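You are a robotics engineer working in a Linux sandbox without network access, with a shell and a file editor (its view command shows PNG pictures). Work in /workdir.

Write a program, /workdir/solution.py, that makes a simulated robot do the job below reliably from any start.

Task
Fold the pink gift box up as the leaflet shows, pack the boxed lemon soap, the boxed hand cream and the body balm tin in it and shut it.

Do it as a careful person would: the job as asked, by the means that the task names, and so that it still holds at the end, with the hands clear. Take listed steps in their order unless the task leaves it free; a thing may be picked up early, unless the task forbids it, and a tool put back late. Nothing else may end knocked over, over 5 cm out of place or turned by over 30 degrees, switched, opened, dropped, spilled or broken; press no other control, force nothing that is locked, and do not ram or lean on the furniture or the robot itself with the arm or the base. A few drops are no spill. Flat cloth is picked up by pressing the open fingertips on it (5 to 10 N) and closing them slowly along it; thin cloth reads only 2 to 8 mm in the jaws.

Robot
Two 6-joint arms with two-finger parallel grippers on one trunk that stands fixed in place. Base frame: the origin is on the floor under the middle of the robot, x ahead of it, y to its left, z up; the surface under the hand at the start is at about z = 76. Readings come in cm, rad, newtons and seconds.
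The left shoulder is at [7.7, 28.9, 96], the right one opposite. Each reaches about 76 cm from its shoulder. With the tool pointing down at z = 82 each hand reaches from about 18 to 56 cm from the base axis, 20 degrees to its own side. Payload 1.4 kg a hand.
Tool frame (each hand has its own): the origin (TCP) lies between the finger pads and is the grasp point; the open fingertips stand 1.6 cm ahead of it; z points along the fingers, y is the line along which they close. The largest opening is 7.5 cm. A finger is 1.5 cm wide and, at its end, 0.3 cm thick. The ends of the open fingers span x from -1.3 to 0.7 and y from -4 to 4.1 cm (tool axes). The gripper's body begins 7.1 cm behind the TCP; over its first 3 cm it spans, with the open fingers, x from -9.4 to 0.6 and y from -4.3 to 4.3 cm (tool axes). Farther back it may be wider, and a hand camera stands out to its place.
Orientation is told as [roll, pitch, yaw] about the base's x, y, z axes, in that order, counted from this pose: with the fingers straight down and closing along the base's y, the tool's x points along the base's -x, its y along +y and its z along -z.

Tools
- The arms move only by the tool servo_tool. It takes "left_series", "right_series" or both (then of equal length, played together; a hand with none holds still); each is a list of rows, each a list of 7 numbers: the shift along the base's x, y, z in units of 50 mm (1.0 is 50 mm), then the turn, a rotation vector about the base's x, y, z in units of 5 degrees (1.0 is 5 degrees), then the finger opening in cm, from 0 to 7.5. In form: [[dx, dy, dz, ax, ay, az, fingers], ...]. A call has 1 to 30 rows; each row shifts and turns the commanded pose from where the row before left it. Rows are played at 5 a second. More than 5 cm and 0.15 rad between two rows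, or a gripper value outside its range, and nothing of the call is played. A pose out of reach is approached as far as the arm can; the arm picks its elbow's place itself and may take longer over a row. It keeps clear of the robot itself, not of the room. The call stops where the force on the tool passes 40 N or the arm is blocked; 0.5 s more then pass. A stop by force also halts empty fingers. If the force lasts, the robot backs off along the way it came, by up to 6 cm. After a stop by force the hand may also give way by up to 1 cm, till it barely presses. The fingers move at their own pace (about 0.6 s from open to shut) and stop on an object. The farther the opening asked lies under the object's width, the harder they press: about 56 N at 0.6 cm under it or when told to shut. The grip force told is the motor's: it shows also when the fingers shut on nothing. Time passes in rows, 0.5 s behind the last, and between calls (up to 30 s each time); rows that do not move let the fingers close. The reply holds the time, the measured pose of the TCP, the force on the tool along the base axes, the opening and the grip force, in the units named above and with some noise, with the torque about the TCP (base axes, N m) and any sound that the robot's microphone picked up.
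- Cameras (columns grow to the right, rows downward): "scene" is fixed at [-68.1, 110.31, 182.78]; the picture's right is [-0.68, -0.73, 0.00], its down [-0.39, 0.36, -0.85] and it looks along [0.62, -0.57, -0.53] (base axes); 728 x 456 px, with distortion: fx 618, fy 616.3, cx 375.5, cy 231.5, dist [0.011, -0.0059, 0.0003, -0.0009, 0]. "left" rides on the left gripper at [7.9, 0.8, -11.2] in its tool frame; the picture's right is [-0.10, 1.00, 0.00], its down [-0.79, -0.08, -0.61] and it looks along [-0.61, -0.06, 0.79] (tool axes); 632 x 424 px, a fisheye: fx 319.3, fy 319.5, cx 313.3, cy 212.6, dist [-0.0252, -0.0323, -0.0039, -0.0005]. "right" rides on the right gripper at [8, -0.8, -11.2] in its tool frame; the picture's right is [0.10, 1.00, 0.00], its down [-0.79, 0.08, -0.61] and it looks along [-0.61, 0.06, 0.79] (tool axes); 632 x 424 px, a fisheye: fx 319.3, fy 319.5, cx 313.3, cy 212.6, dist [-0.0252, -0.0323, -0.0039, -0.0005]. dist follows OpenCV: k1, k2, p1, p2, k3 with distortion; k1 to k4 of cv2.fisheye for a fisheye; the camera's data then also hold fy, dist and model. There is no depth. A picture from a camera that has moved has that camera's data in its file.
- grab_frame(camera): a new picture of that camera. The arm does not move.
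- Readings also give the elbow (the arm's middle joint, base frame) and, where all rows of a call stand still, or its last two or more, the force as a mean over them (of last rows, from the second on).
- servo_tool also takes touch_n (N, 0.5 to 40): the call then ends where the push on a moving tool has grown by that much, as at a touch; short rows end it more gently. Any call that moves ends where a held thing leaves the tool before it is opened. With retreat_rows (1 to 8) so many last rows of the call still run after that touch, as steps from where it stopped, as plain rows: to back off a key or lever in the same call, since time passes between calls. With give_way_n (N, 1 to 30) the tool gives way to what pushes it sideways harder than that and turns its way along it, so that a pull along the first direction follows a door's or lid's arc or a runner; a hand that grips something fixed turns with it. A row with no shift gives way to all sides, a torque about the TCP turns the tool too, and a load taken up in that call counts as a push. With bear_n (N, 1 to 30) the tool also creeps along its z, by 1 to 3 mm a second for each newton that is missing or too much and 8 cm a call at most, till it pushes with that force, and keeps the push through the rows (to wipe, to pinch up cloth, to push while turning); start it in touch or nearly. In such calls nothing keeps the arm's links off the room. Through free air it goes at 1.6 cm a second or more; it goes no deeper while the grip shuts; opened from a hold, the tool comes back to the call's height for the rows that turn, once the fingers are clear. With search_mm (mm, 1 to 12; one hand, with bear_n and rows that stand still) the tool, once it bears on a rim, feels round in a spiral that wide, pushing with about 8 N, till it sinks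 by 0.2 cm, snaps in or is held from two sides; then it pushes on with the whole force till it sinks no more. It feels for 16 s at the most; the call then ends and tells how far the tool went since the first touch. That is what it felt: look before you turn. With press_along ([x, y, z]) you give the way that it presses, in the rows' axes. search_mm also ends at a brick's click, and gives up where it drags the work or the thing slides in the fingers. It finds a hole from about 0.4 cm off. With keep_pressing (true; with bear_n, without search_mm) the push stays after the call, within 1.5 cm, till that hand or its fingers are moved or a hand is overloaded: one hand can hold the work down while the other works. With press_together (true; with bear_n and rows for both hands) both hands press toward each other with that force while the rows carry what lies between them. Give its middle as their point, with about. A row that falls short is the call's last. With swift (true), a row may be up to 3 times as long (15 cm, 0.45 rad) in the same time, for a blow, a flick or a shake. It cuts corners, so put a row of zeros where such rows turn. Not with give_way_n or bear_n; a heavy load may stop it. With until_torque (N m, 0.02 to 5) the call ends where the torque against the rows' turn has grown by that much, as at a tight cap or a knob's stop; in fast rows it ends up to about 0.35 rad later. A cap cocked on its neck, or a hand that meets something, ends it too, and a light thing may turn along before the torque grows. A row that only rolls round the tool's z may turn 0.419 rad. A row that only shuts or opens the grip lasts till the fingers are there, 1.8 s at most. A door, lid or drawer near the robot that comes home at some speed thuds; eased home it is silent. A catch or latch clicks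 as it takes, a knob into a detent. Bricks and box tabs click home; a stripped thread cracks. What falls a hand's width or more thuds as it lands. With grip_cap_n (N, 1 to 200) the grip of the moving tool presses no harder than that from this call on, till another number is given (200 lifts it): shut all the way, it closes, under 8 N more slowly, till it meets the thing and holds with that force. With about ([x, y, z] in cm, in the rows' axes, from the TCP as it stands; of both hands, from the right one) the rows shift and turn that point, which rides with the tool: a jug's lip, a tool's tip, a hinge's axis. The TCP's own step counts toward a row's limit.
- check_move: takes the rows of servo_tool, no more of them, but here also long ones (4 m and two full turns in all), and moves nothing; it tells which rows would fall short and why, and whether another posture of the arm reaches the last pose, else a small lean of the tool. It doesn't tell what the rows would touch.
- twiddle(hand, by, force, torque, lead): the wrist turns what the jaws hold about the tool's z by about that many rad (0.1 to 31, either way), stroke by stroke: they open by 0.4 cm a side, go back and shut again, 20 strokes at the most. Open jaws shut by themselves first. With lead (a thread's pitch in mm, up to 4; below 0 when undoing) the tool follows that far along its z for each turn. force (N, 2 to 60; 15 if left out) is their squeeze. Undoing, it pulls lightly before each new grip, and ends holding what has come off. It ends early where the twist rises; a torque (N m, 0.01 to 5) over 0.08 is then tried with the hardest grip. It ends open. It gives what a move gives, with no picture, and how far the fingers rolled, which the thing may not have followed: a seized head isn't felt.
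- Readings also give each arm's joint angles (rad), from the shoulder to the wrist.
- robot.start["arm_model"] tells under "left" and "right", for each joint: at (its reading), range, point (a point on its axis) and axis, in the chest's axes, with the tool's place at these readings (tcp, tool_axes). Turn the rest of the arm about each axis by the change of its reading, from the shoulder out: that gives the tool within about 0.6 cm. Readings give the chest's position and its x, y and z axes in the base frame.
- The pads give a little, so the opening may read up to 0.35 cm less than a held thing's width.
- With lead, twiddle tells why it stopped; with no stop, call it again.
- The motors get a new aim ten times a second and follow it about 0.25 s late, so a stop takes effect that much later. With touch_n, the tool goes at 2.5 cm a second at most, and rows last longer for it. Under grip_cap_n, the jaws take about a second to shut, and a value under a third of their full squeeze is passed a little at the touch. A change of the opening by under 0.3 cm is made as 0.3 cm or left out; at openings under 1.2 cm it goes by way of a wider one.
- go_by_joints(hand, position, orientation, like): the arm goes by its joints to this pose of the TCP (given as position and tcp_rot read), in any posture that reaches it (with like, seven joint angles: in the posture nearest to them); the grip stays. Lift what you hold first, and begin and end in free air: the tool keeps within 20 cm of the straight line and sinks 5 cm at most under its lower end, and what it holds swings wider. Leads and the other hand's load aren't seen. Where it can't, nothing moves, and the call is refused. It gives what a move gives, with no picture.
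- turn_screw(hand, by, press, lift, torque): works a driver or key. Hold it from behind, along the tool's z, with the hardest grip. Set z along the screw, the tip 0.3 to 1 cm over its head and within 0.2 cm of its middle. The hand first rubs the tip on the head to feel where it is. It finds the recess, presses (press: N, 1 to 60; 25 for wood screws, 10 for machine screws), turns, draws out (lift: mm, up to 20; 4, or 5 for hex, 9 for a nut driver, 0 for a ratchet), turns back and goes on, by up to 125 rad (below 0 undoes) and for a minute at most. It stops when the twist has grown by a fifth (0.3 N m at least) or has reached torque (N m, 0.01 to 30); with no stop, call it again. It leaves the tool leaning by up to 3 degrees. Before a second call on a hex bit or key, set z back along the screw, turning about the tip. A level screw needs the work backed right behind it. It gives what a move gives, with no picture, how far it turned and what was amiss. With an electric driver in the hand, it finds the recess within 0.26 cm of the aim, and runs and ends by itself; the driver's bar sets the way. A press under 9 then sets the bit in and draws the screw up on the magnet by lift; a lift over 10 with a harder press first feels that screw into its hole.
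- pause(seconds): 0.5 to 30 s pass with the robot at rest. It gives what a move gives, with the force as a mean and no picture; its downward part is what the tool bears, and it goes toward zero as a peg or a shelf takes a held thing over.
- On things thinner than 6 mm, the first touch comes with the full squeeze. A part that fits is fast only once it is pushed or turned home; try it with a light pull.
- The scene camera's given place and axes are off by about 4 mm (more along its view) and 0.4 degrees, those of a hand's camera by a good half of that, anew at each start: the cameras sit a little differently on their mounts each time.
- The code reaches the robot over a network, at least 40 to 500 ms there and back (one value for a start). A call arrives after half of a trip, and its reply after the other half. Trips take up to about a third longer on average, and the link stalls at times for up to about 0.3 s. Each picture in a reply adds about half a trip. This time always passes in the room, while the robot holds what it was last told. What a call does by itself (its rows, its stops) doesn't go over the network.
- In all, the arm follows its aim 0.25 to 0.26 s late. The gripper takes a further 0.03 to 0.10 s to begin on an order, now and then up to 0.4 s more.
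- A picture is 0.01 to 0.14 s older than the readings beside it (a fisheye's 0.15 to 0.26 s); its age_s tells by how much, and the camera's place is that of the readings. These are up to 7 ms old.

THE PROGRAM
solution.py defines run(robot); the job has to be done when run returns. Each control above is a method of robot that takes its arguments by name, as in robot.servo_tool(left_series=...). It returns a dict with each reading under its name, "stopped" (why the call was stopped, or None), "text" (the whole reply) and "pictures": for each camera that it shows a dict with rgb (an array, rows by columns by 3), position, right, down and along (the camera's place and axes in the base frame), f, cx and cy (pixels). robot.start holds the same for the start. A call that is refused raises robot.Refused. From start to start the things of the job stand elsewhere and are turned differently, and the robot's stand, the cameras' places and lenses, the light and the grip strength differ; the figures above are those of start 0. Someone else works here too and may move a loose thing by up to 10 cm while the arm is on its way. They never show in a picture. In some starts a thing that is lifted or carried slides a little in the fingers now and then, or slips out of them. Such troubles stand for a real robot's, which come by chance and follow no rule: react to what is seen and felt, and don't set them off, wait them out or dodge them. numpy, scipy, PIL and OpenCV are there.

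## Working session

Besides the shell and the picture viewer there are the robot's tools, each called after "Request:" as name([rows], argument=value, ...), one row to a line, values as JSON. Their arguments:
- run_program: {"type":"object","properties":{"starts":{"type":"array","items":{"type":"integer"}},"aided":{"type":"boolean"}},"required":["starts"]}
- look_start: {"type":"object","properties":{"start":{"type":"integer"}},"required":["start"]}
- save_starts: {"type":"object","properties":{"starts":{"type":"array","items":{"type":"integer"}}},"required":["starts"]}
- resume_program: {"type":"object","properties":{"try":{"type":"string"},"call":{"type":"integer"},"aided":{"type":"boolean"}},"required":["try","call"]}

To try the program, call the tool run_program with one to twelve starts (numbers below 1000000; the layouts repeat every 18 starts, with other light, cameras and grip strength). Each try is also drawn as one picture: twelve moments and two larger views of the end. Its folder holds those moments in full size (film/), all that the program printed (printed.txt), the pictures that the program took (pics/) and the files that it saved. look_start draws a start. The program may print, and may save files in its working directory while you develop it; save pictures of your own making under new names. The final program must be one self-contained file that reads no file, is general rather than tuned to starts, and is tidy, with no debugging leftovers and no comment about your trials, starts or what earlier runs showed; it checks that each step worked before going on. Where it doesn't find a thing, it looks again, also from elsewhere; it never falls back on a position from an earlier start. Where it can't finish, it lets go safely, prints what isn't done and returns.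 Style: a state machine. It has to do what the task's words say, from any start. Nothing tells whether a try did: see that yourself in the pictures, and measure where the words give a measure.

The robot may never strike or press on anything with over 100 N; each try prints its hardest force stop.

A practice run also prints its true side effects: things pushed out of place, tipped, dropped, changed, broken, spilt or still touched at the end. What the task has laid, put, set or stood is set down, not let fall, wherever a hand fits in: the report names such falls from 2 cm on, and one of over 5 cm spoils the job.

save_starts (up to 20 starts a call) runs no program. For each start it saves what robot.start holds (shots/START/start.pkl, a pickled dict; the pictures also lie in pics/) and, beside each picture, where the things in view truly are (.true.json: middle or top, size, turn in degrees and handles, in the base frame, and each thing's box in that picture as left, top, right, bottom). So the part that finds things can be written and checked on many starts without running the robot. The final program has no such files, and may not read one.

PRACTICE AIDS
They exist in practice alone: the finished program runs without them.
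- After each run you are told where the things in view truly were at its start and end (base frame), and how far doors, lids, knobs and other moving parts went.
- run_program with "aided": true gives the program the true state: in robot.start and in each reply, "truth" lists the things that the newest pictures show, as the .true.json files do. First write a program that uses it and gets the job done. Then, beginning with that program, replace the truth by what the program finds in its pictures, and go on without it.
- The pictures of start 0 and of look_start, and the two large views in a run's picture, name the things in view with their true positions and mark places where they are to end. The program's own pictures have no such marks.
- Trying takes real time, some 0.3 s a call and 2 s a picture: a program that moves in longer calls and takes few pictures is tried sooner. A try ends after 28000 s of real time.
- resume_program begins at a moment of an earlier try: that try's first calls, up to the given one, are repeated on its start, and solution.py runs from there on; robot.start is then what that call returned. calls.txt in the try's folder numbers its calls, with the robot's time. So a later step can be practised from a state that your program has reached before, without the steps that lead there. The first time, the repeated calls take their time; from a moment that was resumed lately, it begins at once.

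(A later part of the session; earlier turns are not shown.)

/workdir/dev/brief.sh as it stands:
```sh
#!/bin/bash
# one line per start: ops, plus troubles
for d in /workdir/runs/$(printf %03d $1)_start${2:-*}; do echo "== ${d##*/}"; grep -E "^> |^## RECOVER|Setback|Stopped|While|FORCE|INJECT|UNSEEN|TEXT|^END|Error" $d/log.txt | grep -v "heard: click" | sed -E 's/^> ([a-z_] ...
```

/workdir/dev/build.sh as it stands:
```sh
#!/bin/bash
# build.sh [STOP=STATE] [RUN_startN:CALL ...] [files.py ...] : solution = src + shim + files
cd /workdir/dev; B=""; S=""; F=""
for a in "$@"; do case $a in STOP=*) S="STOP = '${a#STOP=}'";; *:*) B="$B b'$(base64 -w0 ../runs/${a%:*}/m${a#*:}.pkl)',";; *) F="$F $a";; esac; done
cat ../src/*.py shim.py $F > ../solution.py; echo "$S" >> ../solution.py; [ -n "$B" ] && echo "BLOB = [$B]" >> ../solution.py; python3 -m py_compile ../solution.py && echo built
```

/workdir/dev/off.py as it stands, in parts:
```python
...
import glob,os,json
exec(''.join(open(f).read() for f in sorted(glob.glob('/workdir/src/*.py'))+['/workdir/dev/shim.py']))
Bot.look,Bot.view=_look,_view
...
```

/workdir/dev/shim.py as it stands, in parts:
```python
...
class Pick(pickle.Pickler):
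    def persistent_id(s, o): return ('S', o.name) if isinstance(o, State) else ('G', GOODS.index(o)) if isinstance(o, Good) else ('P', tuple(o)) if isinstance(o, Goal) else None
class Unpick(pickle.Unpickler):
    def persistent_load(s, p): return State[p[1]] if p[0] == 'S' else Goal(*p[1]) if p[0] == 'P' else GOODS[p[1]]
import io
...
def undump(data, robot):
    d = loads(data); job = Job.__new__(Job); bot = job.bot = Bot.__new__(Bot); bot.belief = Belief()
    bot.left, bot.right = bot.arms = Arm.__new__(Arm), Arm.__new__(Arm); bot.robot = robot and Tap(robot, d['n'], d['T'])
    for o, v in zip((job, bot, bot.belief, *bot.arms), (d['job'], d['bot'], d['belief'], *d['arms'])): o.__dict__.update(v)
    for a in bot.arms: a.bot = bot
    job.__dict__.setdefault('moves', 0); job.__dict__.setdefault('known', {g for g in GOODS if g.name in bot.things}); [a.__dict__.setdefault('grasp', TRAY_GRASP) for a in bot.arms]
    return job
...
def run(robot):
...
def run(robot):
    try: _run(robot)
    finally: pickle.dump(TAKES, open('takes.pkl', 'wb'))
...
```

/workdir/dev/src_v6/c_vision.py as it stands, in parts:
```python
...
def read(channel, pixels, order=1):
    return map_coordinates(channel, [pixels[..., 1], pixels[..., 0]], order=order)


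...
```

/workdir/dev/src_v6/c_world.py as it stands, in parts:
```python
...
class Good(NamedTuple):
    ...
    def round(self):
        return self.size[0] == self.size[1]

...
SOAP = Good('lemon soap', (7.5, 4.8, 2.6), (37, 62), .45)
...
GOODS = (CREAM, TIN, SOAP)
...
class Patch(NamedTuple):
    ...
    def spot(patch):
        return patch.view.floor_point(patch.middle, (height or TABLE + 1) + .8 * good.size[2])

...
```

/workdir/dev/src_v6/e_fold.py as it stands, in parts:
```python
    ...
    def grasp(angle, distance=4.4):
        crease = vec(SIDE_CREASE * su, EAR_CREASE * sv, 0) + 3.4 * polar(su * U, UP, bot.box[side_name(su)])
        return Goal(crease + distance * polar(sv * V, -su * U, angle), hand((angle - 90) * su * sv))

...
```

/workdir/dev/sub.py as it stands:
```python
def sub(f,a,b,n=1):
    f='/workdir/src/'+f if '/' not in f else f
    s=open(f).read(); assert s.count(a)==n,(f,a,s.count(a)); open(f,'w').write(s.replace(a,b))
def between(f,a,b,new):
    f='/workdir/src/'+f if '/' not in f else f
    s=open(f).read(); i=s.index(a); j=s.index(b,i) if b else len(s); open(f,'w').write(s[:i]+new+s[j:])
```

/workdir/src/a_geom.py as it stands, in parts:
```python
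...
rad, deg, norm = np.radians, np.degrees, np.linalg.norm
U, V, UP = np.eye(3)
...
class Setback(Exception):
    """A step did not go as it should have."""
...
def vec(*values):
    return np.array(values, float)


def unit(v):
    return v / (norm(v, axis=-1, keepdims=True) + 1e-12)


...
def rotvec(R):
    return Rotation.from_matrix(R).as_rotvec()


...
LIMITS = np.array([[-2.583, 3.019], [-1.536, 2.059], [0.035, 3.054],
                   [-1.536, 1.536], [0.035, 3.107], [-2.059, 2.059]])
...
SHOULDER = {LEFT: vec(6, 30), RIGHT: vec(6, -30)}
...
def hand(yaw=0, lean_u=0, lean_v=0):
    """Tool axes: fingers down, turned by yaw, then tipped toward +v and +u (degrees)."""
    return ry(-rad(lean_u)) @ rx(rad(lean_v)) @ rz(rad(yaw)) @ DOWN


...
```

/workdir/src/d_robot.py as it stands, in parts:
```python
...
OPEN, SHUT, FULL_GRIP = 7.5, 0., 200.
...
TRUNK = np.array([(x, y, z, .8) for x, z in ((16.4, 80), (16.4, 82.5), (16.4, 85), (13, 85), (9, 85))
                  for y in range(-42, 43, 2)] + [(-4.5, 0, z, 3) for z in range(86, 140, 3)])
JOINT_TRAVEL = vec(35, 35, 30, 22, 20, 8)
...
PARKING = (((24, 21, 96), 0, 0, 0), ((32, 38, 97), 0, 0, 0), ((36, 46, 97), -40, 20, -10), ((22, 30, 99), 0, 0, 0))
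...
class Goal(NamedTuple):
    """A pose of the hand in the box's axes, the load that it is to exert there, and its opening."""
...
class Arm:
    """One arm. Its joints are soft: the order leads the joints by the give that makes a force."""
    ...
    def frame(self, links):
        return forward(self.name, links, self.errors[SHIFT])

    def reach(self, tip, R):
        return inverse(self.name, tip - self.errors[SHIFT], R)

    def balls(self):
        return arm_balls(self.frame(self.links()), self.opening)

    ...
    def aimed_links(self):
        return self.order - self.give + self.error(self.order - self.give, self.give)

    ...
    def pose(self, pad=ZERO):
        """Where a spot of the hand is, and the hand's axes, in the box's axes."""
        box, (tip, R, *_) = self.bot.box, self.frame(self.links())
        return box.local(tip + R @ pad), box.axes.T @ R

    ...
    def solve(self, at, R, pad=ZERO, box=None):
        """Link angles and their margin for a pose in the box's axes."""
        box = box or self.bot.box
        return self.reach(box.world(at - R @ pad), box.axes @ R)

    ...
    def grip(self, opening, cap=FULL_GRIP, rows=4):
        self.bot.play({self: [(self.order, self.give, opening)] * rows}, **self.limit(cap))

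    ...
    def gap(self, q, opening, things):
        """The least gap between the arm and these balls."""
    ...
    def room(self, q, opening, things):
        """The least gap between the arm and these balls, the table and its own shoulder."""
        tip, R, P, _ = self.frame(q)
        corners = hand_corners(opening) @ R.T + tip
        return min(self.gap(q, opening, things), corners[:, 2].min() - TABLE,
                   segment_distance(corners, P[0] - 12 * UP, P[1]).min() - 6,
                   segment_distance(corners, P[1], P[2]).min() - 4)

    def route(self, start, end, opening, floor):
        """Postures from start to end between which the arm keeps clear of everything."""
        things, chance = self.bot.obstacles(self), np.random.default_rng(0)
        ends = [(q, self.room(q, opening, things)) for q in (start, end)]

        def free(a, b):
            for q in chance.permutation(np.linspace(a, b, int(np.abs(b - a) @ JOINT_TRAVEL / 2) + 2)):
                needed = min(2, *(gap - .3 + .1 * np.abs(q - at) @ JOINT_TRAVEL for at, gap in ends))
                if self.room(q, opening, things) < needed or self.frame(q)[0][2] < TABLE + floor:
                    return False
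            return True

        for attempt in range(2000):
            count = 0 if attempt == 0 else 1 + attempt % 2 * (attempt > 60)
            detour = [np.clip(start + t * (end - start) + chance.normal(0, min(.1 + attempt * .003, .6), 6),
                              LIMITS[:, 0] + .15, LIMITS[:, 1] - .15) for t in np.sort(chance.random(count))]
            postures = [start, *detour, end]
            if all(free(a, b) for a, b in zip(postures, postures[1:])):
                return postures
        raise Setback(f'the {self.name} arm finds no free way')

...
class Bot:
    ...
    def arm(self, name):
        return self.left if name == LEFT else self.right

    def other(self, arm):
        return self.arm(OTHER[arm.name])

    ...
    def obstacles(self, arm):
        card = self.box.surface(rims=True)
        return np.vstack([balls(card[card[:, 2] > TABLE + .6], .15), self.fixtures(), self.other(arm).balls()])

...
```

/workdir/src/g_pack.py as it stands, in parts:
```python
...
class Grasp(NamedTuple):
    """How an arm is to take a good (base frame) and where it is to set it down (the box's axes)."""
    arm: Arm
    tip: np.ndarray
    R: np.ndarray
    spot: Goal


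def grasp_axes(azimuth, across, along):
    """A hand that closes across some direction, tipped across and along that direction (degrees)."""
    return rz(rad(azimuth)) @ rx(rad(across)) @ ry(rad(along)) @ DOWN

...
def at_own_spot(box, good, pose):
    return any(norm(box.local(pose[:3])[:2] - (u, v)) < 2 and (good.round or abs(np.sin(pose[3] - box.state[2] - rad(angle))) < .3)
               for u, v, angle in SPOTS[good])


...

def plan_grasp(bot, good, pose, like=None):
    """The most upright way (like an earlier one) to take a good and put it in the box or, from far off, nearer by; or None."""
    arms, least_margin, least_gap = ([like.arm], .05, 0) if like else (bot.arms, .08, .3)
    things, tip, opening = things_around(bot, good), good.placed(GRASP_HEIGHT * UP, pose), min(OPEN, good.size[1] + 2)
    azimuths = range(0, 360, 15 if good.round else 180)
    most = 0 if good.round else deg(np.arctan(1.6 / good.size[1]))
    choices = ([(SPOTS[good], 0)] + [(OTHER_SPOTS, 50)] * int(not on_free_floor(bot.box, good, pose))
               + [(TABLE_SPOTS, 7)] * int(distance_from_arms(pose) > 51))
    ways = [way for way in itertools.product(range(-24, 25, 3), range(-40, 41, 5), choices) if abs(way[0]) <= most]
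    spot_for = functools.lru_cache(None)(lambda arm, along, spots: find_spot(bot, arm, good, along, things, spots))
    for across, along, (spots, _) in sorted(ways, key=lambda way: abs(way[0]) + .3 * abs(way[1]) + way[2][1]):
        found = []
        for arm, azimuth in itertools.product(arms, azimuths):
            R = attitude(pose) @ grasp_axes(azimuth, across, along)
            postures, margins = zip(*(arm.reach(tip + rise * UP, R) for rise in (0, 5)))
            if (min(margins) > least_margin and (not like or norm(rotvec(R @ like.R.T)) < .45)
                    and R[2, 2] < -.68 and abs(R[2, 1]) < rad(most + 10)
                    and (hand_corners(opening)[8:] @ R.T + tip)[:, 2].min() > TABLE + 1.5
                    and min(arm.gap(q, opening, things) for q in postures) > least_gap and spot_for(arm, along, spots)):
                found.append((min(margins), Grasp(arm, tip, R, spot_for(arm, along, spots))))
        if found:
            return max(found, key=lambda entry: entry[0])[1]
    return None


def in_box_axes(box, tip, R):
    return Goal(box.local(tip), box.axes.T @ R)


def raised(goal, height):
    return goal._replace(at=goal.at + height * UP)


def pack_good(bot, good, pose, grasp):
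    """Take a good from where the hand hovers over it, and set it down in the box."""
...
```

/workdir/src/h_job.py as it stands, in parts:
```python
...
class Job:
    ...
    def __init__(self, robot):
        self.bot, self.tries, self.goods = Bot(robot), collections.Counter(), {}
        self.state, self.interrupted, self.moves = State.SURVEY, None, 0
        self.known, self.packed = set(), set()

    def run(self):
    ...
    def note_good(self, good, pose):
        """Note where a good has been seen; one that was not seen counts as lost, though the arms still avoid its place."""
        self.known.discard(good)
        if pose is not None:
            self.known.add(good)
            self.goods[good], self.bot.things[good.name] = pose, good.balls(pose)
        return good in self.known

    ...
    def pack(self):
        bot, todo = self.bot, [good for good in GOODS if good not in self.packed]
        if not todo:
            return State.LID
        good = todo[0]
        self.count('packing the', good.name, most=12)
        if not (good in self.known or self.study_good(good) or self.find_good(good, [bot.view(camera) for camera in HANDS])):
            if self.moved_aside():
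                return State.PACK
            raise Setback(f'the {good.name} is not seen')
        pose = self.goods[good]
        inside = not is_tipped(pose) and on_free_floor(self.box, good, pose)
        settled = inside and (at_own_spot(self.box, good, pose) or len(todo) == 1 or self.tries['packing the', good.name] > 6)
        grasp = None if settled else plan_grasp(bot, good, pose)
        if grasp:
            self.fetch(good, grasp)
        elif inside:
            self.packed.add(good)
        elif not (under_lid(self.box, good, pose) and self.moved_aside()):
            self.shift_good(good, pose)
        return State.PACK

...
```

```bash
cd /workdir/dev; export OMP_NUM_THREADS=1; cat > /tmp/t.py <<'E'
exec(open('/workdir/dev/off.py').read())
job=undump(open('/workdir/runs/111_start232/m502.pkl','rb').read(),None); bot=job.bot
g=plan_grasp(bot,SOAP,job.goods[SOAP]); arm=g.arm; print(arm.name,g.tip,g.R.round(2),g.spot.at)
at,R=raised(in_box_axes(job.box,g.tip,g.R),5)[:2]
end,m=arm.solve(at,R); start=arm.aimed_links(); print(deg(start).round(),arm.frame(start)[0],deg(end).round(),m)
things=bot.obstacles(arm)
def parts(q):
    return {k:round(arm.gap(q,7.5,b),1) for k,b in {**bot.things,'other':bot.other(arm).balls(),'trunk':TRUNK}.items() if arm.gap(q,7.5,b)<3}
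for q in np.linspace(start,end,15): print(arm.frame(q)[0].round(),round(arm.room(q,6.8,things),1),parts(q))
print(bot.things['leaflet'][[0,15,336,351,-11,-1]].round())
for (x,y,z),*a in PARKING: 
    q=arm.reach(vec(x,y,z),hand(*a))[0]; print((x,y,z),arm.room(q,OPEN,things))
E
python3 /tmp/t.py
```

```text
left [56.67  6.97 77.52] [[-0.07  0.99  0.14]
 [ 0.94  0.11 -0.33]
 [-0.34  0.1  -0.93]] [14. 12.  1.]
[ 22.  -6. 112.  75.  90.  22.] [24.   21.01 96.  ] [ 23.  65.  37.  63.  76. -59.] 0.10630005025241758
[24. 21. 96.] 5.0 {}
[27. 20. 96.] 6.0 {}
[29. 19. 96.] 6.8 {}
[32. 18. 96.] 7.5 {}
[34. 17. 96.] 5.6 {}
[37. 16. 95.] 3.3 {}
[39. 15. 94.] 2.0 {'leaflet': np.float64(1.7)}
[42. 14. 93.] 1.4 {'leaflet': np.float64(1.1)}
[44. 13. 92.] -0.0 {'leaflet': np.float64(-0.4)}
[47. 12. 91.] -0.4 {'leaflet': np.float64(-0.4)}
[49. 11. 89.] 0.6 {'leaflet': np.float64(0.6)}
[51. 10. 88.] -1.4 {'leaflet': np.float64(-1.4)}
[53.  9. 86.] -2.9 {'leaflet': np.float64(-2.9)}
[55.  8. 84.] -0.8 {'leaflet': np.float64(-0.8)}
[57.  7. 83.] 1.7 {'leaflet': np.float64(1.7), 'behind': np.float64(1.9)}
[[ 33.  58.  76.   1.]
 [ 48.  59. 102.   1.]
 [ 38.  16.  76.   1.]
 [ 52.  18. 102.   1.]
 [ 38.  16.  76.   1.]
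 [ 57.  18.  76.   1.]]
(24, 21, 96) 4.986561968700258
(32, 38, 97) 6.275496929426818
(36, 46, 97) 6.605863628198752
(22, 30, 99) 3.2134386843840064
```

```bash
cd /workdir/dev; export OMP_NUM_THREADS=1; cat > /tmp/p.py <<'E'
exec(open('/workdir/dev/sub.py').read())
between('d_robot.py','        for attempt in range(2000):',"        raise Setback(f'the {self.name} arm finds no free way')",'''        if free(start, end):
            return [start, end]
        paths = [[start]], [[end]]
        for attempt in range(2000):
            own, others = paths[attempt % 2], paths[1 - attempt % 2]
            path = own[chance.integers(len(own)) * (attempt > 60)]
            spread = min(.1 + attempt * .003, .6) * (chance.random() if attempt > 60 else 1)
            q = path[-1] + chance.random() * (others[0][0] - path[-1]) * chance.random() ** (attempt > 60)
            q = np.clip(q + chance.normal(0, spread, 6), LIMITS[:, 0] + .15, LIMITS[:, 1] - .15)
            if free(path[-1], q):
                own.append(path + [q])
                rest = min(others[:1 if attempt <= 60 else None], key=lambda other: np.abs(other[-1] - q) @ JOINT_TRAVEL)
                if free(q, rest[-1]):
                    return shortened((own[-1] + rest[::-1])[::-1 if attempt % 2 else 1])
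''')
sub('d_robot.py','''        if free(start, end):
''','''        def shortened(postures):
            skip = next((i for i in range(len(postures) - 1, 1, -1) if free(postures[0], postures[i])), 1)
            return postures[:1] + shortened(postures[skip:]) if len(postures) > 2 else postures

        if free(start, end):
''')
E
cp ../src/d_robot.py /tmp/d_old.py; python3 /tmp/p.py; cat > /tmp/t.py <<'E'
exec(open('/workdir/dev/off.py').read())
for c in (502,510,518,526,534,542):
    job=undump(open(f'/workdir/runs/111_start232/m{c}.pkl','rb').read(),None); bot=job.bot
    g=plan_grasp(bot,SOAP,job.goods[SOAP]); arm=g.arm
    at,R=raised(in_box_axes(job.box,g.tip,g.R),5)[:2]
    end,m=arm.solve(at,R); start=arm.aimed_links(); t=time.time()
    try: P=arm.route(start,end,6.8,0); print(c,len(P),'%.1fs'%(time.time()-t),[arm.frame(q)[0].round().tolist() for q in P],[round(deg(q[5])) for q in P])
    except Setback: print(c,'none %.1f'%(time.time()-t))
E
python3 /tmp/t.py
```

```text
502 none 9.5
510 5 8.8s [[24.0, 21.0, 96.0], [38.0, 42.0, 122.0], [63.0, 3.0, 103.0], [54.0, -8.0, 83.0], [57.0, 7.0, 83.0]] [22, -19, -60, -58, -59]
518 none 10.4
526 none 9.4
534 none 10.0
542 none 9.8
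```

```bash
cd /workdir/dev; export OMP_NUM_THREADS=1; cp /tmp/d_old.py ../src/d_robot.py; cat > /tmp/p.py <<'E'
exec(open('/workdir/dev/sub.py').read())
sub('g_pack.py','''def plan_grasp(bot, good, pose, like=None):
    """The most upright way (like an earlier one) to take a good and put it in the box or, from far off, nearer by; or None."""
''','''def plan_grasp(bot, good, pose, like=None, tried=()):
    """The most upright way to take a good and put it in the box or, from far off, nearer by; None if there is none.

    It is to be like one earlier grasp, if that is given, and unlike those that have been tried twice in vain.
    """
''')
sub('g_pack.py','''            if (min(margins) > least_margin and (not like or norm(rotvec(R @ like.R.T)) < .45)
''','''            if (min(margins) > least_margin and (not like or like.resembles(arm, tip, R))
                    and sum(grasp.resembles(arm, tip, R) for grasp in tried) < 2
''')
sub('g_pack.py','''    spot: Goal

''','''    spot: Goal

    def resembles(self, arm, tip, R):
        return arm is self.arm and norm(tip - self.tip) < 2.5 and norm(rotvec(R @ self.R.T)) < .45

''')
sub('h_job.py','self.known, self.packed = set(), set()\n','self.known, self.packed, self.grasps = set(), set(), []\n')
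sub('h_job.py','''plan_grasp(bot, good, pose)
        if grasp:
''','''plan_grasp(bot, good, pose, tried=self.grasps)
        if grasp:
            self.grasps.append(grasp)
''')
S='/workdir/dev/shim.py'
sub(S,"    def persistent_id(s, o): return ","    def persistent_id(s, o): return ('A', o.arm.name, o.tip, o.R, tuple(o.spot)) if isinstance(o, Grasp) else ")
sub(S,"    def persistent_load(s, p): return ","    def persistent_load(s, p): return Grasp(*p[1:4], Goal(*p[4])) if p[0] == 'A' else ")
sub(S,"job.__dict__.setdefault('moves', 0);","job.__dict__.setdefault('moves', 0); job.grasps = [g._replace(arm=bot.arm(g.arm)) for g in job.__dict__.get('grasps', [])];")
E
python3 /tmp/p.py; cat > /tmp/t.py <<'E'
exec(open('/workdir/dev/off.py').read())
job=undump(open(f'/workdir/runs/111_start232/m502.pkl','rb').read(),None); bot=job.bot; tried=[]
for k in range(6):
    t=time.time(); g=plan_grasp(bot,SOAP,job.goods[SOAP],tried=tried)
    if g is None: print('none',time.time()-t); break
    arm=g.arm; tried+=[g,g]
    at,R=raised(in_box_axes(job.box,g.tip,g.R),5)[:2]
    end,m=arm.solve(at,R); start=arm.aimed_links(); print(arm.name,g.R[:,0].round(2),g.R[:,2].round(2),g.spot.at,'margin %.2f room %.1f'%(m,arm.room(end,6.8,bot.obstacles(arm))),'%.1fs'%(time.time()-t)); t=time.time()
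    try: P=arm.route(start,end,6.8,0); print('   ',len(P),'%.1fs'%(time.time()-t),[arm.frame(q)[0].round().tolist() for q in P])
    except Setback: print('   none %.1f'%(time.time()-t))
E
python3 /tmp/t.py; grep -h "pack_good lemon\|draw_nearer lemon\|slide_free" ../runs/{083_start70,106_start88,088_start70,089_start70}/log.txt
```

```text
left [-0.07  0.94 -0.34] [ 0.14 -0.33 -0.93] [14. 12.  1.] margin 0.11 room 1.7 0.2s
   none 24.3
right [-0.18  0.93  0.33] [ 0.16  0.36 -0.92] [ 16. -24.   1.] margin 0.09 room 2.3 0.4s
    2 0.0s [[33.0, -4.0, 93.0], [57.0, 7.0, 83.0]]
right [ 0.22 -0.75 -0.63] [ 0.09  0.66 -0.75] [ 16. -20.   1.] margin 0.13 room 2.1 0.4s
    2 0.0s [[33.0, -4.0, 93.0], [57.0, 7.0, 83.0]]
none 0.41686534881591797
> pack_good lemon soap @496 t929
> pack_good lemon soap @516 t960
> pack_good lemon soap [57.1  7.1 77.1  1.6] @507 t982
> pack_good lemon soap [ 47.7 -22.7  76.    1.5] @527 t1009
> slide_free hand cream [45.6 -2.1 79.2 -0.   0.7  1.6] @490 t937
> slide_free hand cream [45.7 -2.3 79.  -0.   0.7  0. ] @506 t972
> slide_free hand cream [45.5 -2.8 79.2 -0.1  0.7  0. ] @520 t1002
> slide_free hand cream [45.5 -2.8 78.8 -0.1  0.6 -0. ] @534 t1031
> slide_free hand cream [45.1 -3.2 78.7 -0.1  0.6 -0. ] @548 t1062
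> slide_free hand cream [45.2 -3.8 78.7 -0.   0.6  0. ] @562 t1091
> slide_free hand cream [45.3 -4.1 78.7 -0.   0.6  0. ] @576 t1120
> slide_free hand cream [45.3 -4.3 78.9 -0.   0.6  0. ] @590 t1150
> slide_free hand cream [45.6 -4.4 78.7 -0.1  0.6  0. ] @604 t1179
> slide_free hand cream [45.6 -4.5 78.3 -0.1  0.5  0. ] @618 t1209
> slide_free hand cream [45.8 -4.8 78.6 -0.   0.5  0. ] @632 t1237
> pack_good lemon soap [56.6  7.3 77.1  1.6] @531 t1010
> pack_good lemon soap [ 47.5 -26.7  75.9   1.5] @552 t1040
```

```bash
cd /workdir/dev; export OMP_NUM_THREADS=1; cat > /tmp/t.py <<'E'
exec(open('/workdir/dev/off.py').read())
import sys
S='082_start54:420 095_start73:578 082_start56:451 082_start57:424 095_start76:413 082_start59:410 082_start60:421 095_start79:424 082_start62:413 095_start81:549 095_start82:404 083_start65:461 095_start84:410 106_start85:455 106_start86:399 107_start105:444 111_start232:451 107_start107:513'.split()
for k,s in list(enumerate(S)):
    r,c=s.split(':'); job=undump(open(f'/workdir/runs/{r}/m{c}.pkl','rb').read(),None); bot=job.bot; out=[]
    for g in GOODS:
        G=plan_grasp(bot,g,job.goods[g])
        if G is None: out.append('-'); continue
        arm=G.arm; leaf=bot.things['leaflet']; back=unit(np.r_[SHOULDER[arm.name]-G.tip[:2],0])
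        out.append(G.arm.name[0]+str(G.spot.at[:2].round(0))+'%.0f'%deg(np.arccos(-G.R[2,2]))+' leaf '+' '.join('%.1f'%arm.gap(arm.reach(G.tip+d,G.R)[0],6.8,leaf) for d in (0,5*UP,5*UP+4*back)))
        del bot.things[g.name]
    print(k,out)
E
python3 /tmp/t.py | sed "s/'//g; s/ leaf 9.0 9.0 9.0//g"
```

```text
0 [-, -, -]
1 [r[5. 0.]0, r[-3.  4.]0, l[-2. -4.]0 leaf 5.7 4.9 2.8]
2 [r[5. 0.]13, l[-3.  4.]20, r[-3. -3.]3]
3 [r[5. 0.]6, r[-3.  4.]0, l[-2. -4.]0 leaf 8.5 7.1 4.5]
4 [r[ 16. -24.]10, l[-3.  4.]20, r[-3. -3.]0]
5 [r[5. 0.]0, r[-3.  4.]0, l[-2. -4.]18 leaf 8.6 9.0 9.0]
6 [r[5. 0.]9, r[-3.  4.]0, l[-2. -4.]19 leaf 8.4 8.9 6.0]
7 [l[5. 0.]8, r[-3.  4.]25, l[-2. -4.]0]
8 [l[5. 0.]22, r[-3.  4.]25, l[-2. -4.]18 leaf 5.0 5.8 4.4]
9 [l[5. 0.]0, l[-3.  4.]0 leaf 1.6 4.1 1.2, r[-3. -3.]0]
10 [l[18. 20.]23, r[-3.  4.]30, l[-2. -4.]12 leaf 6.7 7.8 7.6]
11 [r[5. 0.]0, r[-3.  4.]0, l[-3. -3.]30 leaf 7.0 7.2 3.8]
12 [r[5. 0.]0, r[-3.  4.]0, r[-3. -3.]6]
13 [r[5. 0.]26, r[-3.  4.]0, l[-2. -4.]3 leaf 4.6 6.0 5.7]
14 [r[5. 0.]22, r[-3.  4.]25, l[-2. -4.]15 leaf 2.6 3.7 5.0]
15 [l[5. 0.]28, r[-3.  4.]5, l[-2. -4.]6 leaf 6.3 7.4 8.2]
16 [r[5. 0.]8, r[-3.  4.]0, l[-3. -3.]25 leaf 1.0 2.5 -0.6]
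17 [r[5. 0.]12, r[-3.  4.]20, r[-3. -3.]15]
```

```bash
cd /workdir/dev; export OMP_NUM_THREADS=1; cat > /tmp/p.py <<'E'
exec(open('/workdir/dev/sub.py').read())
sub('g_pack.py','''                    and min(arm.gap(q, opening, things) for q in postures) > least_gap and spot_for(arm, along, spots)):
''','''                    and min(arm.gap(q, opening, things) for q in postures) > least_gap
                    and (like or not behind_leaflet(arm, tip, R)) and spot_for(arm, along, spots)):
''')
sub('g_pack.py','''def plan_grasp(''','''def behind_leaflet(arm, tip, R):
    """Whether the leaflet would bar the way of a hand that draws back from some pose."""
    back = tip + 5 * UP + 4 * unit(np.r_[SHOULDER[arm.name] - tip[:2], 0])
    return 'leaflet' in arm.bot.things and arm.gap(arm.reach(back, R)[0], OPEN, arm.bot.things['leaflet']) < .3


def plan_grasp(''')
E
python3 /tmp/p.py; python3 /tmp/t.py | sed "s/'//g; s/ leaf 9.0 9.0 9.0//g" | sed -n '10p;17p'; ./build.sh 111_start232:451; ./brief.sh 111 2>/dev/null | grep -v "^   \|^==" | cut -c1-420 | sed 's/@[0-9]*//g' | head -12
```

```text
9 [l[5. 0.]0, l[-3.  4.]0 leaf 1.6 4.1 1.2, r[-3. -3.]0]
16 [r[5. 0.]8, r[-3.  4.]0, r[ 16. -24.]23 leaf 5.3 4.3 6.1]
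built
drag lo_farS drag lo_farS liftS creaseS carry lo_nearS liftS creaseS creaseS carry ear ear ear ear loF prefoldF rollF 
clickF level carry raise_lid hold 
hold wing wing hold flap draw_nearer pack pack draw_nearer pack pack draw_nearer pack shut_lid lid_stays_shut 
drag lo_farS lo_farS liftS creaseS carry lo_nearS carry liftS carry carry creaseS carry creaseS carry ear ear ear carry ear ear loF prefoldF rollF clickF level carry raise_lid hold raise_lid hold hold wing wing hold flap pack pack pack carry shut_lid lid_stays_s
drag lo_farS lo_farS liftS creaseS carry lo_nearS liftS creaseS carry ear ear 
ear ear loF carry prefoldF rollF clickF level carry raise_lid hold hold wing wing hold flap pack pack pack shut_lid lid_stays_shut 
drag drag lo_farS lo_farS liftS creaseS carry lo_nearS liftS creaseS creaseS carry ear ear 
ear ear loF prefoldF rollF 
clickF level raise_lid hold 
hold wing wing hold flap pack pack pack pack 
pack shut_lid lid_stays_shut 
lo_farS lo_farS liftS creaseS carry lo_nearS liftS creaseS carry ear ear 
```

```bash
cd /workdir/dev; export OMP_NUM_THREADS=1; cat e45.py; cat > /tmp/p.py <<'E'
exec(open('/workdir/dev/sub.py').read())
sub('h_job.py','self.known, self.packed, self.grasps = set(), set(), []\n','self.known, self.laid, self.packed, self.grasps = set(), set(), set(), []\n')
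sub('h_job.py','''        settled = inside and (at_own_spot(self.box, good, pose) or len(todo) == 1 or self.tries['packing the', good.name] > 6)
''','''        well_laid = good in self.laid and (at_own_spot(self.box, good, pose) or len(todo) == 1)
        settled = inside and (well_laid or self.tries['packing the', good.name] > 6)
''')
sub('h_job.py','''            self.known.discard(good)
            try:
                pack_good(bot, good, self.goods[good], grasp)
''','''            self.known, self.laid = self.known - {good}, self.laid - {good}
            try:
                pack_good(bot, good, self.goods[good], grasp)
                self.laid.add(good)
''')
S='/workdir/dev/shim.py'
sub(S,"job.__dict__.setdefault('moves', 0);","job.__dict__.setdefault('moves', 0); job.__dict__.setdefault('laid', set(job.packed));")
E
python3 /tmp/p.py; sed -n '/def pack(self/,/def see_good/p' ../src/h_job.py
```

```text
CASES = {860: (CREAM, (9.3, 0, 8), 0), 896: (TIN, (2, 8.4, 8), None), 931: (SOAP, (2.5, -3, 8), None), 925: (SOAP, (10.6, 0, 8), None), 901: (CREAM, (0, 6, 8), 90), 943: (TIN, (5, 0, 8), None)}
def main(job):
    global pack_good
    which, where, az = CASES[min(CASES, key=lambda t: abs(t - job.bot.robot.t))]; real = pack_good; done = []
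    def fake(bot, good, pose, grasp):
        if good is not which or done or norm(grasp.spot.at[:2]) > 9: return real(bot, good, pose, grasp)
        done.append(1); arm = grasp.arm; gl = Arm.glance
        def drop(self, *g):
            Arm.glance = gl; R = grasp.spot.R
            if az is not None:
                Rs = [rz(rad(a)) @ R for a in range(-90, 91, 15)]
                Rs = [r for r in Rs if arm.solve(vec(*where), r)[1] > .1]
                R = min(Rs, key=lambda r: abs(np.sin(np.arctan2(r[1, 0], r[0, 0]) - rad(az))))
            arm.fly(vec(*where), R, floor=7); arm.follow(Goal(vec(*where), R)); arm.grip(7, rows=5)
            print('DROPPED', [(k, v['centre'], v['yaw'], v['tilt']) for k, v in bot.robot.T.items() if good.name in k])
            raise Setback('dev drop')
        Arm.glance = drop
        return real(bot, good, pose, grasp)
    pack_good = fake
    job.run()
    def pack(self):
        bot, todo = self.bot, [good for good in GOODS if good not in self.packed]
        if not todo:
            return State.LID
        good = todo[0]
        self.count('packing the', good.name, most=12)
        if not (good in self.known or self.study_good(good) or self.find_good(good, [bot.view(camera) for camera in HANDS])):
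            if self.moved_aside():
                return State.PACK
            raise Setback(f'the {good.name} is not seen')
        pose = self.goods[good]
        inside = not is_tipped(pose) and on_free_floor(self.box, good, pose)
        well_laid = good in self.laid and (at_own_spot(self.box, good, pose) or len(todo) == 1)
        settled = inside and (well_laid or self.tries['packing the', good.name] > 6)
        grasp = None if settled else plan_grasp(bot, good, pose, tried=self.grasps)
        if grasp:
            self.grasps.append(grasp)
            self.fetch(good, grasp)
        elif inside:
            self.packed.add(good)
        elif not (under_lid(self.box, good, pose) and self.moved_aside()):
            self.shift_good(good, pose)
        return State.PACK

    def moved_aside(self):
        """Move the box, whose raised lid may cover a good, and tell whether it did. Goods in it are then looked for anew."""
        places = {good: self.box.local(pose[:3]) for good, pose in self.goods.items()}
        inside = {good: at for good, at in places.items() if np.abs(at[:2]).max() < SIDE_CREASE}
        self.known, self.packed = self.known - set(inside), set()
        for good in inside:
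            self.bot.things.pop(good.name, None)
        moved = self.moved_for(ASIDE_STATION, [lambda bot: carry_box(bot, LEFT, NEAR, bot.box.state[POSE])], 4)
        self.goods.update({good: self.box.world(at) for good, at in inside.items()})
        return moved

    def shift_good(self, good, pose):
        """Slide a good that no hand can take to where one can."""
        self.known.discard(good)
        if distance_from_arms(pose) > 48 and not is_tipped(pose):
            self.see_good(draw_nearer(self.bot, good, pose), good, pose, 10, TABLE + .7)
        else:
            slide_free(self.bot, good, pose)

    def fetch(self, good, grasp):
        """Hover over a good and, if it is still there, take it to its spot."""
        bot, arm, before = self.bot, grasp.arm, self.goods[good]
        bot.other(arm).park()
        arm.fly(*raised(in_box_axes(self.box, grasp.tip, grasp.R), 5)[:2], opening=min(OPEN, good.size[1] + 3))
        if not is_tipped(before):
            if not self.see_good(arm, good, before, 14, before[2]) or norm((self.goods[good] - before)[:2]) > 1.5:
                self.known.discard(good)
                return
            grasp = plan_grasp(bot, good, self.goods[good], grasp)
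        if grasp:
            self.known, self.laid = self.known - {good}, self.laid - {good}
            try:
                pack_good(bot, good, self.goods[good], grasp)
                self.laid.add(good)
            finally:
                self.goods[good] = self.box.world(arm.where())
            self.see_good(arm, good, self.goods[good], 8, TABLE + .3)

    def see_good(self, arm, good, around, radius, height):
```

```bash
cd /workdir/dev; cat > e50.py <<'E'
def main(job):
    global pack_good
    real = pack_good; done = set()
    def fake(bot, good, pose, grasp):
        if good in done or norm(grasp.spot.at[:2]) > 9: return real(bot, good, pose, grasp)
        done.add(good); arm = grasp.arm; gl = Arm.glance
        def drop(self, *g):
            Arm.glance = gl; arm.grip(7, rows=5)
            print('DROPPED', [(k, v['centre'], v['yaw'], v['tilt']) for k, v in bot.robot.T.items() if good.name in k])
            raise Setback('dev drop')
        Arm.glance = drop
        return real(bot, good, pose, grasp)
    pack_good = fake
    job.run()
E
./build.sh STOP=LID 111_start232:451 e50.py
```

```text
built
```

Request:
resume_program(try="111_start232", call=451, aided=true)

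```text
start 232: the program ran to its end; ended at 1435 s after 284 calls; force stops 3, the hardest at 45 N; side effects: gb soap was dropped, not set down; gb cream was dropped, not set down; boxed lemon soap was let fall 7 cm into its place; boxed hand cream was let fall 6 cm into its place; picture: runs/112_start232/film.png
truly, at the start (base frame, cm): pink gift box middle [29.8, -14.9, 76.1], turned -160.0 degrees; boxed lemon soap middle [56.6, 7.1, 78.3], turned -85.0 degrees; pink gift box inside top [29.9, -15.1, 76.3], turned -160.0 degrees; boxed hand cream middle [57.4, -6.9, 78.3], turned -85.0 degrees; body balm tin middle [58.0, -19.3, 78.2], turned -87.0 degrees; pink gift box back wall middle [33.8, -25.5, 76.1], turned to -0.0 degrees (shut 90.0, open 0.0); pink gift box inner wall middle [23.9, 0.9, 76.1], turned to 0.0 degrees (shut 90.0, open 0.0); pink gift box wall top middle [24.9, -1.7, 76.1], turned to -0.0 degrees (shut 90.0, open 0.0); pink gift box right back ear middle [22.8, -29.5, 76.1], turned to 0.0 degrees (shut 90.0, open 0.0); pink gift box front wall middle [25.9, -4.4, 76.1], turned to -0.0 degrees (shut 90.0, open 0.0); pink gift box left front ear middle [36.8, -0.3, 76.1], turned to -0.0 degrees (shut 90.0, open 0.0); pink gift box lid middle [37.5, -35.5, 76.1], turned to 0.0 degrees (shut 90.0, open 0.0); pink gift box right side middle [18.8, -19.0, 76.1], turned to 0.0 degrees (shut 90.0, open 0.0); pink gift box left back ear middle [44.7, -21.3, 76.1], turned to 0.0 degrees (shut 90.0, open 0.0); pink gift box right lid wing middle [27.6, -39.5, 76.1], turned to 0.0 degrees (shut 90.0, open 0.0); pink gift box left side middle [40.8, -10.8, 76.1], turned to 0.0 degrees (shut 90.0, open 0.0)
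truly, at the end (base frame, cm): pink gift box middle [34.7, -5.2, 76.1], turned 176.0 degrees; boxed lemon soap middle [31.3, -8.6, 77.6], turned -94.0 degrees; pink gift box inside top [34.7, -5.3, 76.3], turned 176.0 degrees; boxed hand cream middle [39.8, -5.8, 77.6], turned 86.0 degrees; body balm tin middle [31.8, -1.1, 77.5], turned -8.0 degrees; pink gift box right back ear middle [27.9, -13.2, 78.7], turned to 86.4 degrees (shut 90.0, open 0.0); pink gift box right side middle [25.6, -4.5, 78.7], turned to 90.1 degrees (shut 90.0, open 0.0); pink gift box back wall middle [34.0, -15.9, 77.6], turned to 34.9 degrees (shut 90.0, open 0.0); pink gift box left back ear middle [40.5, -14.2, 78.7], turned to 84.3 degrees (shut 90.0, open 0.0); pink gift box wall top middle [35.3, 3.2, 81.3], turned to 85.8 degrees (shut 90.0, open 0.0); pink gift box inner wall middle [35.3, 2.8, 78.8], turned to 93.4 degrees (shut 90.0, open 0.0); pink gift box front wall middle [35.3, 3.5, 78.7], turned to 89.5 degrees (shut 90.0, open 0.0); pink gift box left side middle [43.9, -5.8, 78.7], turned to 89.0 degrees (shut 90.0, open 0.0); pink gift box right lid wing middle [24.8, -23.3, 85.5], turned to 89.3 degrees (shut 90.0, open 0.0); pink gift box lid middle [33.4, -24.7, 83.6], turned to -0.9 degrees (shut 90.0, open 0.0); pink gift box left lid wing middle [42.2, -24.5, 85.5], turned to 89.9 degrees (shut 90.0, open 0.0)
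truly, parts that move: pink gift box back wall turns from 90 (shut) to 0 (open) degrees: -0 at the start, -2.1 to 42.7 on the way, 34.9 at the end; pink gift box inner wall turns from 90 (shut) to 0 (open) degrees: 0 at the start, 0 to 127.4 on the way, 93.4 at the end; pink gift box wall top turns from 90 (shut) to 0 (open) degrees: -0 at the start, -0 to 87.5 on the way, 85.8 at the end; pink gift box right back ear turns from 90 (shut) to 0 (open) degrees: 0 at the start, -21 to 149.6 on the way, 86.4 at the end; pink gift box front wall turns from 90 (shut) to 0 (open) degrees: -0 at the start, -0.2 to 90.6 on the way, 89.5 at the end; pink gift box left front ear turns from 90 (shut) to 0 (open) degrees: -0 at the start, -28.1 to 147 on the way, 89.6 at the end; pink gift box lid turns from 90 (shut) to 0 (open) degrees: 0 at the start, -0.9 to 12.5 on the way, -0.9 at the end; pink gift box right side turns from 90 (shut) to 0 (open) degrees: 0 at the start, 0 to 143.9 on the way, 90.1 at the end
```

```bash
cd /workdir; grep -v "look@\|^  = " runs/112_start232/log.txt | cut -c1-130
```

```text
  good hand cream [ 57.5  -6.6  76.9 -84.8] [57.4, -6.9, 78.3] -85.0 0
> pack_good hand cream [57.5 -6.6 76.9 -1.5] @455 t876
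DROPPED [('boxed hand cream', [37.8, -1.9, 77.6], 87.0, 0)]
Setback: dev drop.
## RECOVER @463 t896 fw90 wt86 iw93 bw39 f55? Fs89 Ffe90 Fbe87 Fw90 Ns90 Nfe90? Nbe87 Nw89? [32.9 -2.  -3. ] [4.0, 7.0]
## PACK @480 t936 fw90 wt86 iw93 bw39 f55? Fs89 Ffe90? Fbe87 Fw90? Ns90 Nfe90 Nbe87 Nw89 [32.9 -2.  -3. ] []
  good hand cream [38.  -2.  76.1 86.7] [37.8, -1.9, 77.6] 87.0 0
  good hand cream [37.9 -1.7 76.  86.9] [37.8, -1.9, 77.6] 87.0 0
> pack_good hand cream [37.9 -1.7 76.   1.5] @488 t955
  good hand cream [38.6 -2.6 76.1 84.8] [38.6, -2.5, 77.6] 85.0 0
  good body balm tin [ 58.3 -19.7  76.9   0.3] [58.0, -19.3, 78.2] -87.0 0
> pack_good body balm tin [ 58.3 -19.7  76.9   0. ] @506 t979
DROPPED [('body balm tin', [33.2, -7.9, 77.5], -83.0, 0)]
Setback: dev drop.
## RECOVER @516 t998 fw90 wt86 iw93 bw35 f55? Fs89 Ffe90? Fbe87 Fw90 Ns90 Nfe90? Nbe86 Nw89 [33.4 -1.8 -4. ] [0.0, 6.97]
## PACK @533 t1036 fw90 wt86 iw93 bw35 f55? Fs89 Ffe90 Fbe87 Fw90? Ns90 Nfe90 Nbe86 Nw89? [33.4 -1.8 -4. ] []
  good body balm tin [33.4 -8.1 76.2  2.3] [33.2, -7.9, 77.5] -83.0 0
> slide_free body balm tin [33.4 -8.1 76.2  0. ] @539 t1048
  good body balm tin [33.2 -8.1 76.2 11.1] [33.2, -7.8, 77.5] -83.0 0
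> slide_free body balm tin [33.2 -8.1 76.2  0.2] @553 t1078
  good body balm tin [33.  -7.6 76.2  1.4] [32.8, -7.3, 77.5] -83.0 0
  good body balm tin [32.8 -7.3 76.1 -3.9] [32.8, -7.3, 77.5] -83.0 0
> pack_good body balm tin [32.8 -7.3 76.1 -0.1] @571 t1119
  good body balm tin [30.4  2.3 76.2 -4.5] [30.7, 2.1, 77.5] -8.0 0
  good lemon soap [56.4  7.4 76.9 94.3] [56.6, 7.1, 78.3] -85.0 0
> pack_good lemon soap [56.4  7.4 76.9  1.6] @590 t1155
  good lemon soap [ 47.4 -27.3  76.   86.5] [47.6, -27.5, 77.3] -94.0 0
  good lemon soap [ 47.5 -27.5  76.   86.9] [47.6, -27.5, 77.3] -94.0 0
> pack_good lemon soap [ 47.5 -27.5  76.    1.5] @611 t1187
DROPPED [('boxed lemon soap', [29.9, -4.4, 77.6], -94.0, 0)]
Setback: dev drop.
## RECOVER @620 t1206 fw90 wt86 iw93 bw35 f55? Fs89 Ffe90 Fbe84 Fw90? Ns90 Nfe90? Nbe86 Nw89 [33.5 -1.9 -4. ] [6.22, 6.97]
## PACK @635 t1239 fw90 wt86 iw93 bw35 f55? Fs89 Ffe90 Fbe84 Fw90? Ns90 Nfe90 Nbe86 Nw89? [33.5 -1.9 -4. ] []
  good lemon soap [ 30.5  -4.5  75.6  68.3  31.4 -30.6] [29.9, -4.4, 77.6] -94.0 0
> pack_good lemon soap [30.5 -4.5 75.6  1.2  0.5 -0.5] @644 t1262
  TEXT 648 stopped in row 3 (left hand): the force on the tool passed its limit at 42  [7.5, 0.0] [2. 1.]
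Setback: stopped in row 3 (left hand): the force on the tool passed its limit at 42 N (the readings are from after the stop); the 
## RECOVER @648 t1267 fw90 wt86 iw93 bw35 f55 Fs89 Ffe90 Fbe84 Fw90? Ns90 Nfe90 Nbe86 Nw89? [34.3 -4.1 -4. ] [7.5, 0.0]
  TEXT 653 resync left [ 0.1 -0.1  1.2] [ 0.  -0.1  0.2]
## PACK @659 t1291 fw90 wt86 iw93 bw35 f55? Fs89 Ffe90 Fbe84 Fw90? Ns90 Nfe90 Nbe86 Nw89? [34.3 -4.1 -4. ] []
  good lemon soap [ 31.5  -7.   75.6  67.5  33.2 -30.8] [30.9, -6.9, 77.6] -94.0 0
> pack_good lemon soap [31.5 -7.  75.6  1.2  0.6 -0.5] @668 t1314
  FORCE 671 [32.  1.]
  TEXT 672 stopped in row 3 (left hand): the force on the tool passed its limit at 44  [7.47, 0.0] [1. 1.]
Setback: stopped in row 3 (left hand): the force on the tool passed its limit at 44 N (the readings are from after the stop); the 
## RECOVER @672 t1318 fw90 wt86 iw93 bw35 f55 Fs89 Ffe90 Fbe84 Fw90? Ns90 Nfe90? Nbe86 Nw89? [34.3 -4.2 -4. ] [7.47, 0.0]
## PACK @683 t1340 fw90 wt86 iw93 bw35? f55 Fs89 Ffe90 Fbe84 Fw90? Ns90 Nfe90 Nbe86 Nw89? [34.3 -4.2 -4. ] []
  good lemon soap [ 31.7  -7.2  75.6  68.7  32.2 -30.1] [31.1, -7.2, 77.6] -94.0 0
> pack_good lemon soap [31.7 -7.2 75.6  1.2  0.6 -0.5] @694 t1369
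  FORCE 697 [33.  1.]
  TEXT 698 stopped in row 3 (left hand): the force on the tool passed its limit at 45  [7.5, 0.0] [2. 1.]
Setback: stopped in row 3 (left hand): the force on the tool passed its limit at 45 N (the readings are from after the stop); the 
## RECOVER @698 t1373 fw90 wt86 iw93 bw35 f55 Fs89 Ffe90 Fbe84 Fw90? Ns90 Nfe90? Nbe86 Nw89? [34.7 -5.2 -4. ] [7.5, 0.0]
## PACK @709 t1396 fw90 wt86 iw93 bw35? f55 Fs89 Ffe90 Fbe84? Fw90 Ns90 Nfe90 Nbe86? Nw89 [34.7 -5.2 -4. ] []
  good lemon soap [32.  -8.5 75.5 84.2] [31.6, -8.3, 77.6] -94.0 0
  good lemon soap [31.4 -8.  75.6 85.2] [31.6, -8.3, 77.6] -94.0 0
> pack_good lemon soap [31.4 -8.  75.6  1.5] @719 t1416
  good lemon soap [31.2 -8.5 76.1 86. ] [31.3, -8.6, 77.6] -94.0 0
## LID @735 t1435 fw90 wt86 iw93 bw35 f55? Fs89 Ffe90 Fbe84 Fw90? Ns90 Nfe90 Nbe86 Nw89 [34.7 -5.2 -4. ] []
END LID calls 735 sim 1435 real 409 fw90 wt86 iw93 bw35 f55? Fs89 Ffe90 Fbe84 Fw90? Ns90 Nfe90 Nbe86 Nw89
```

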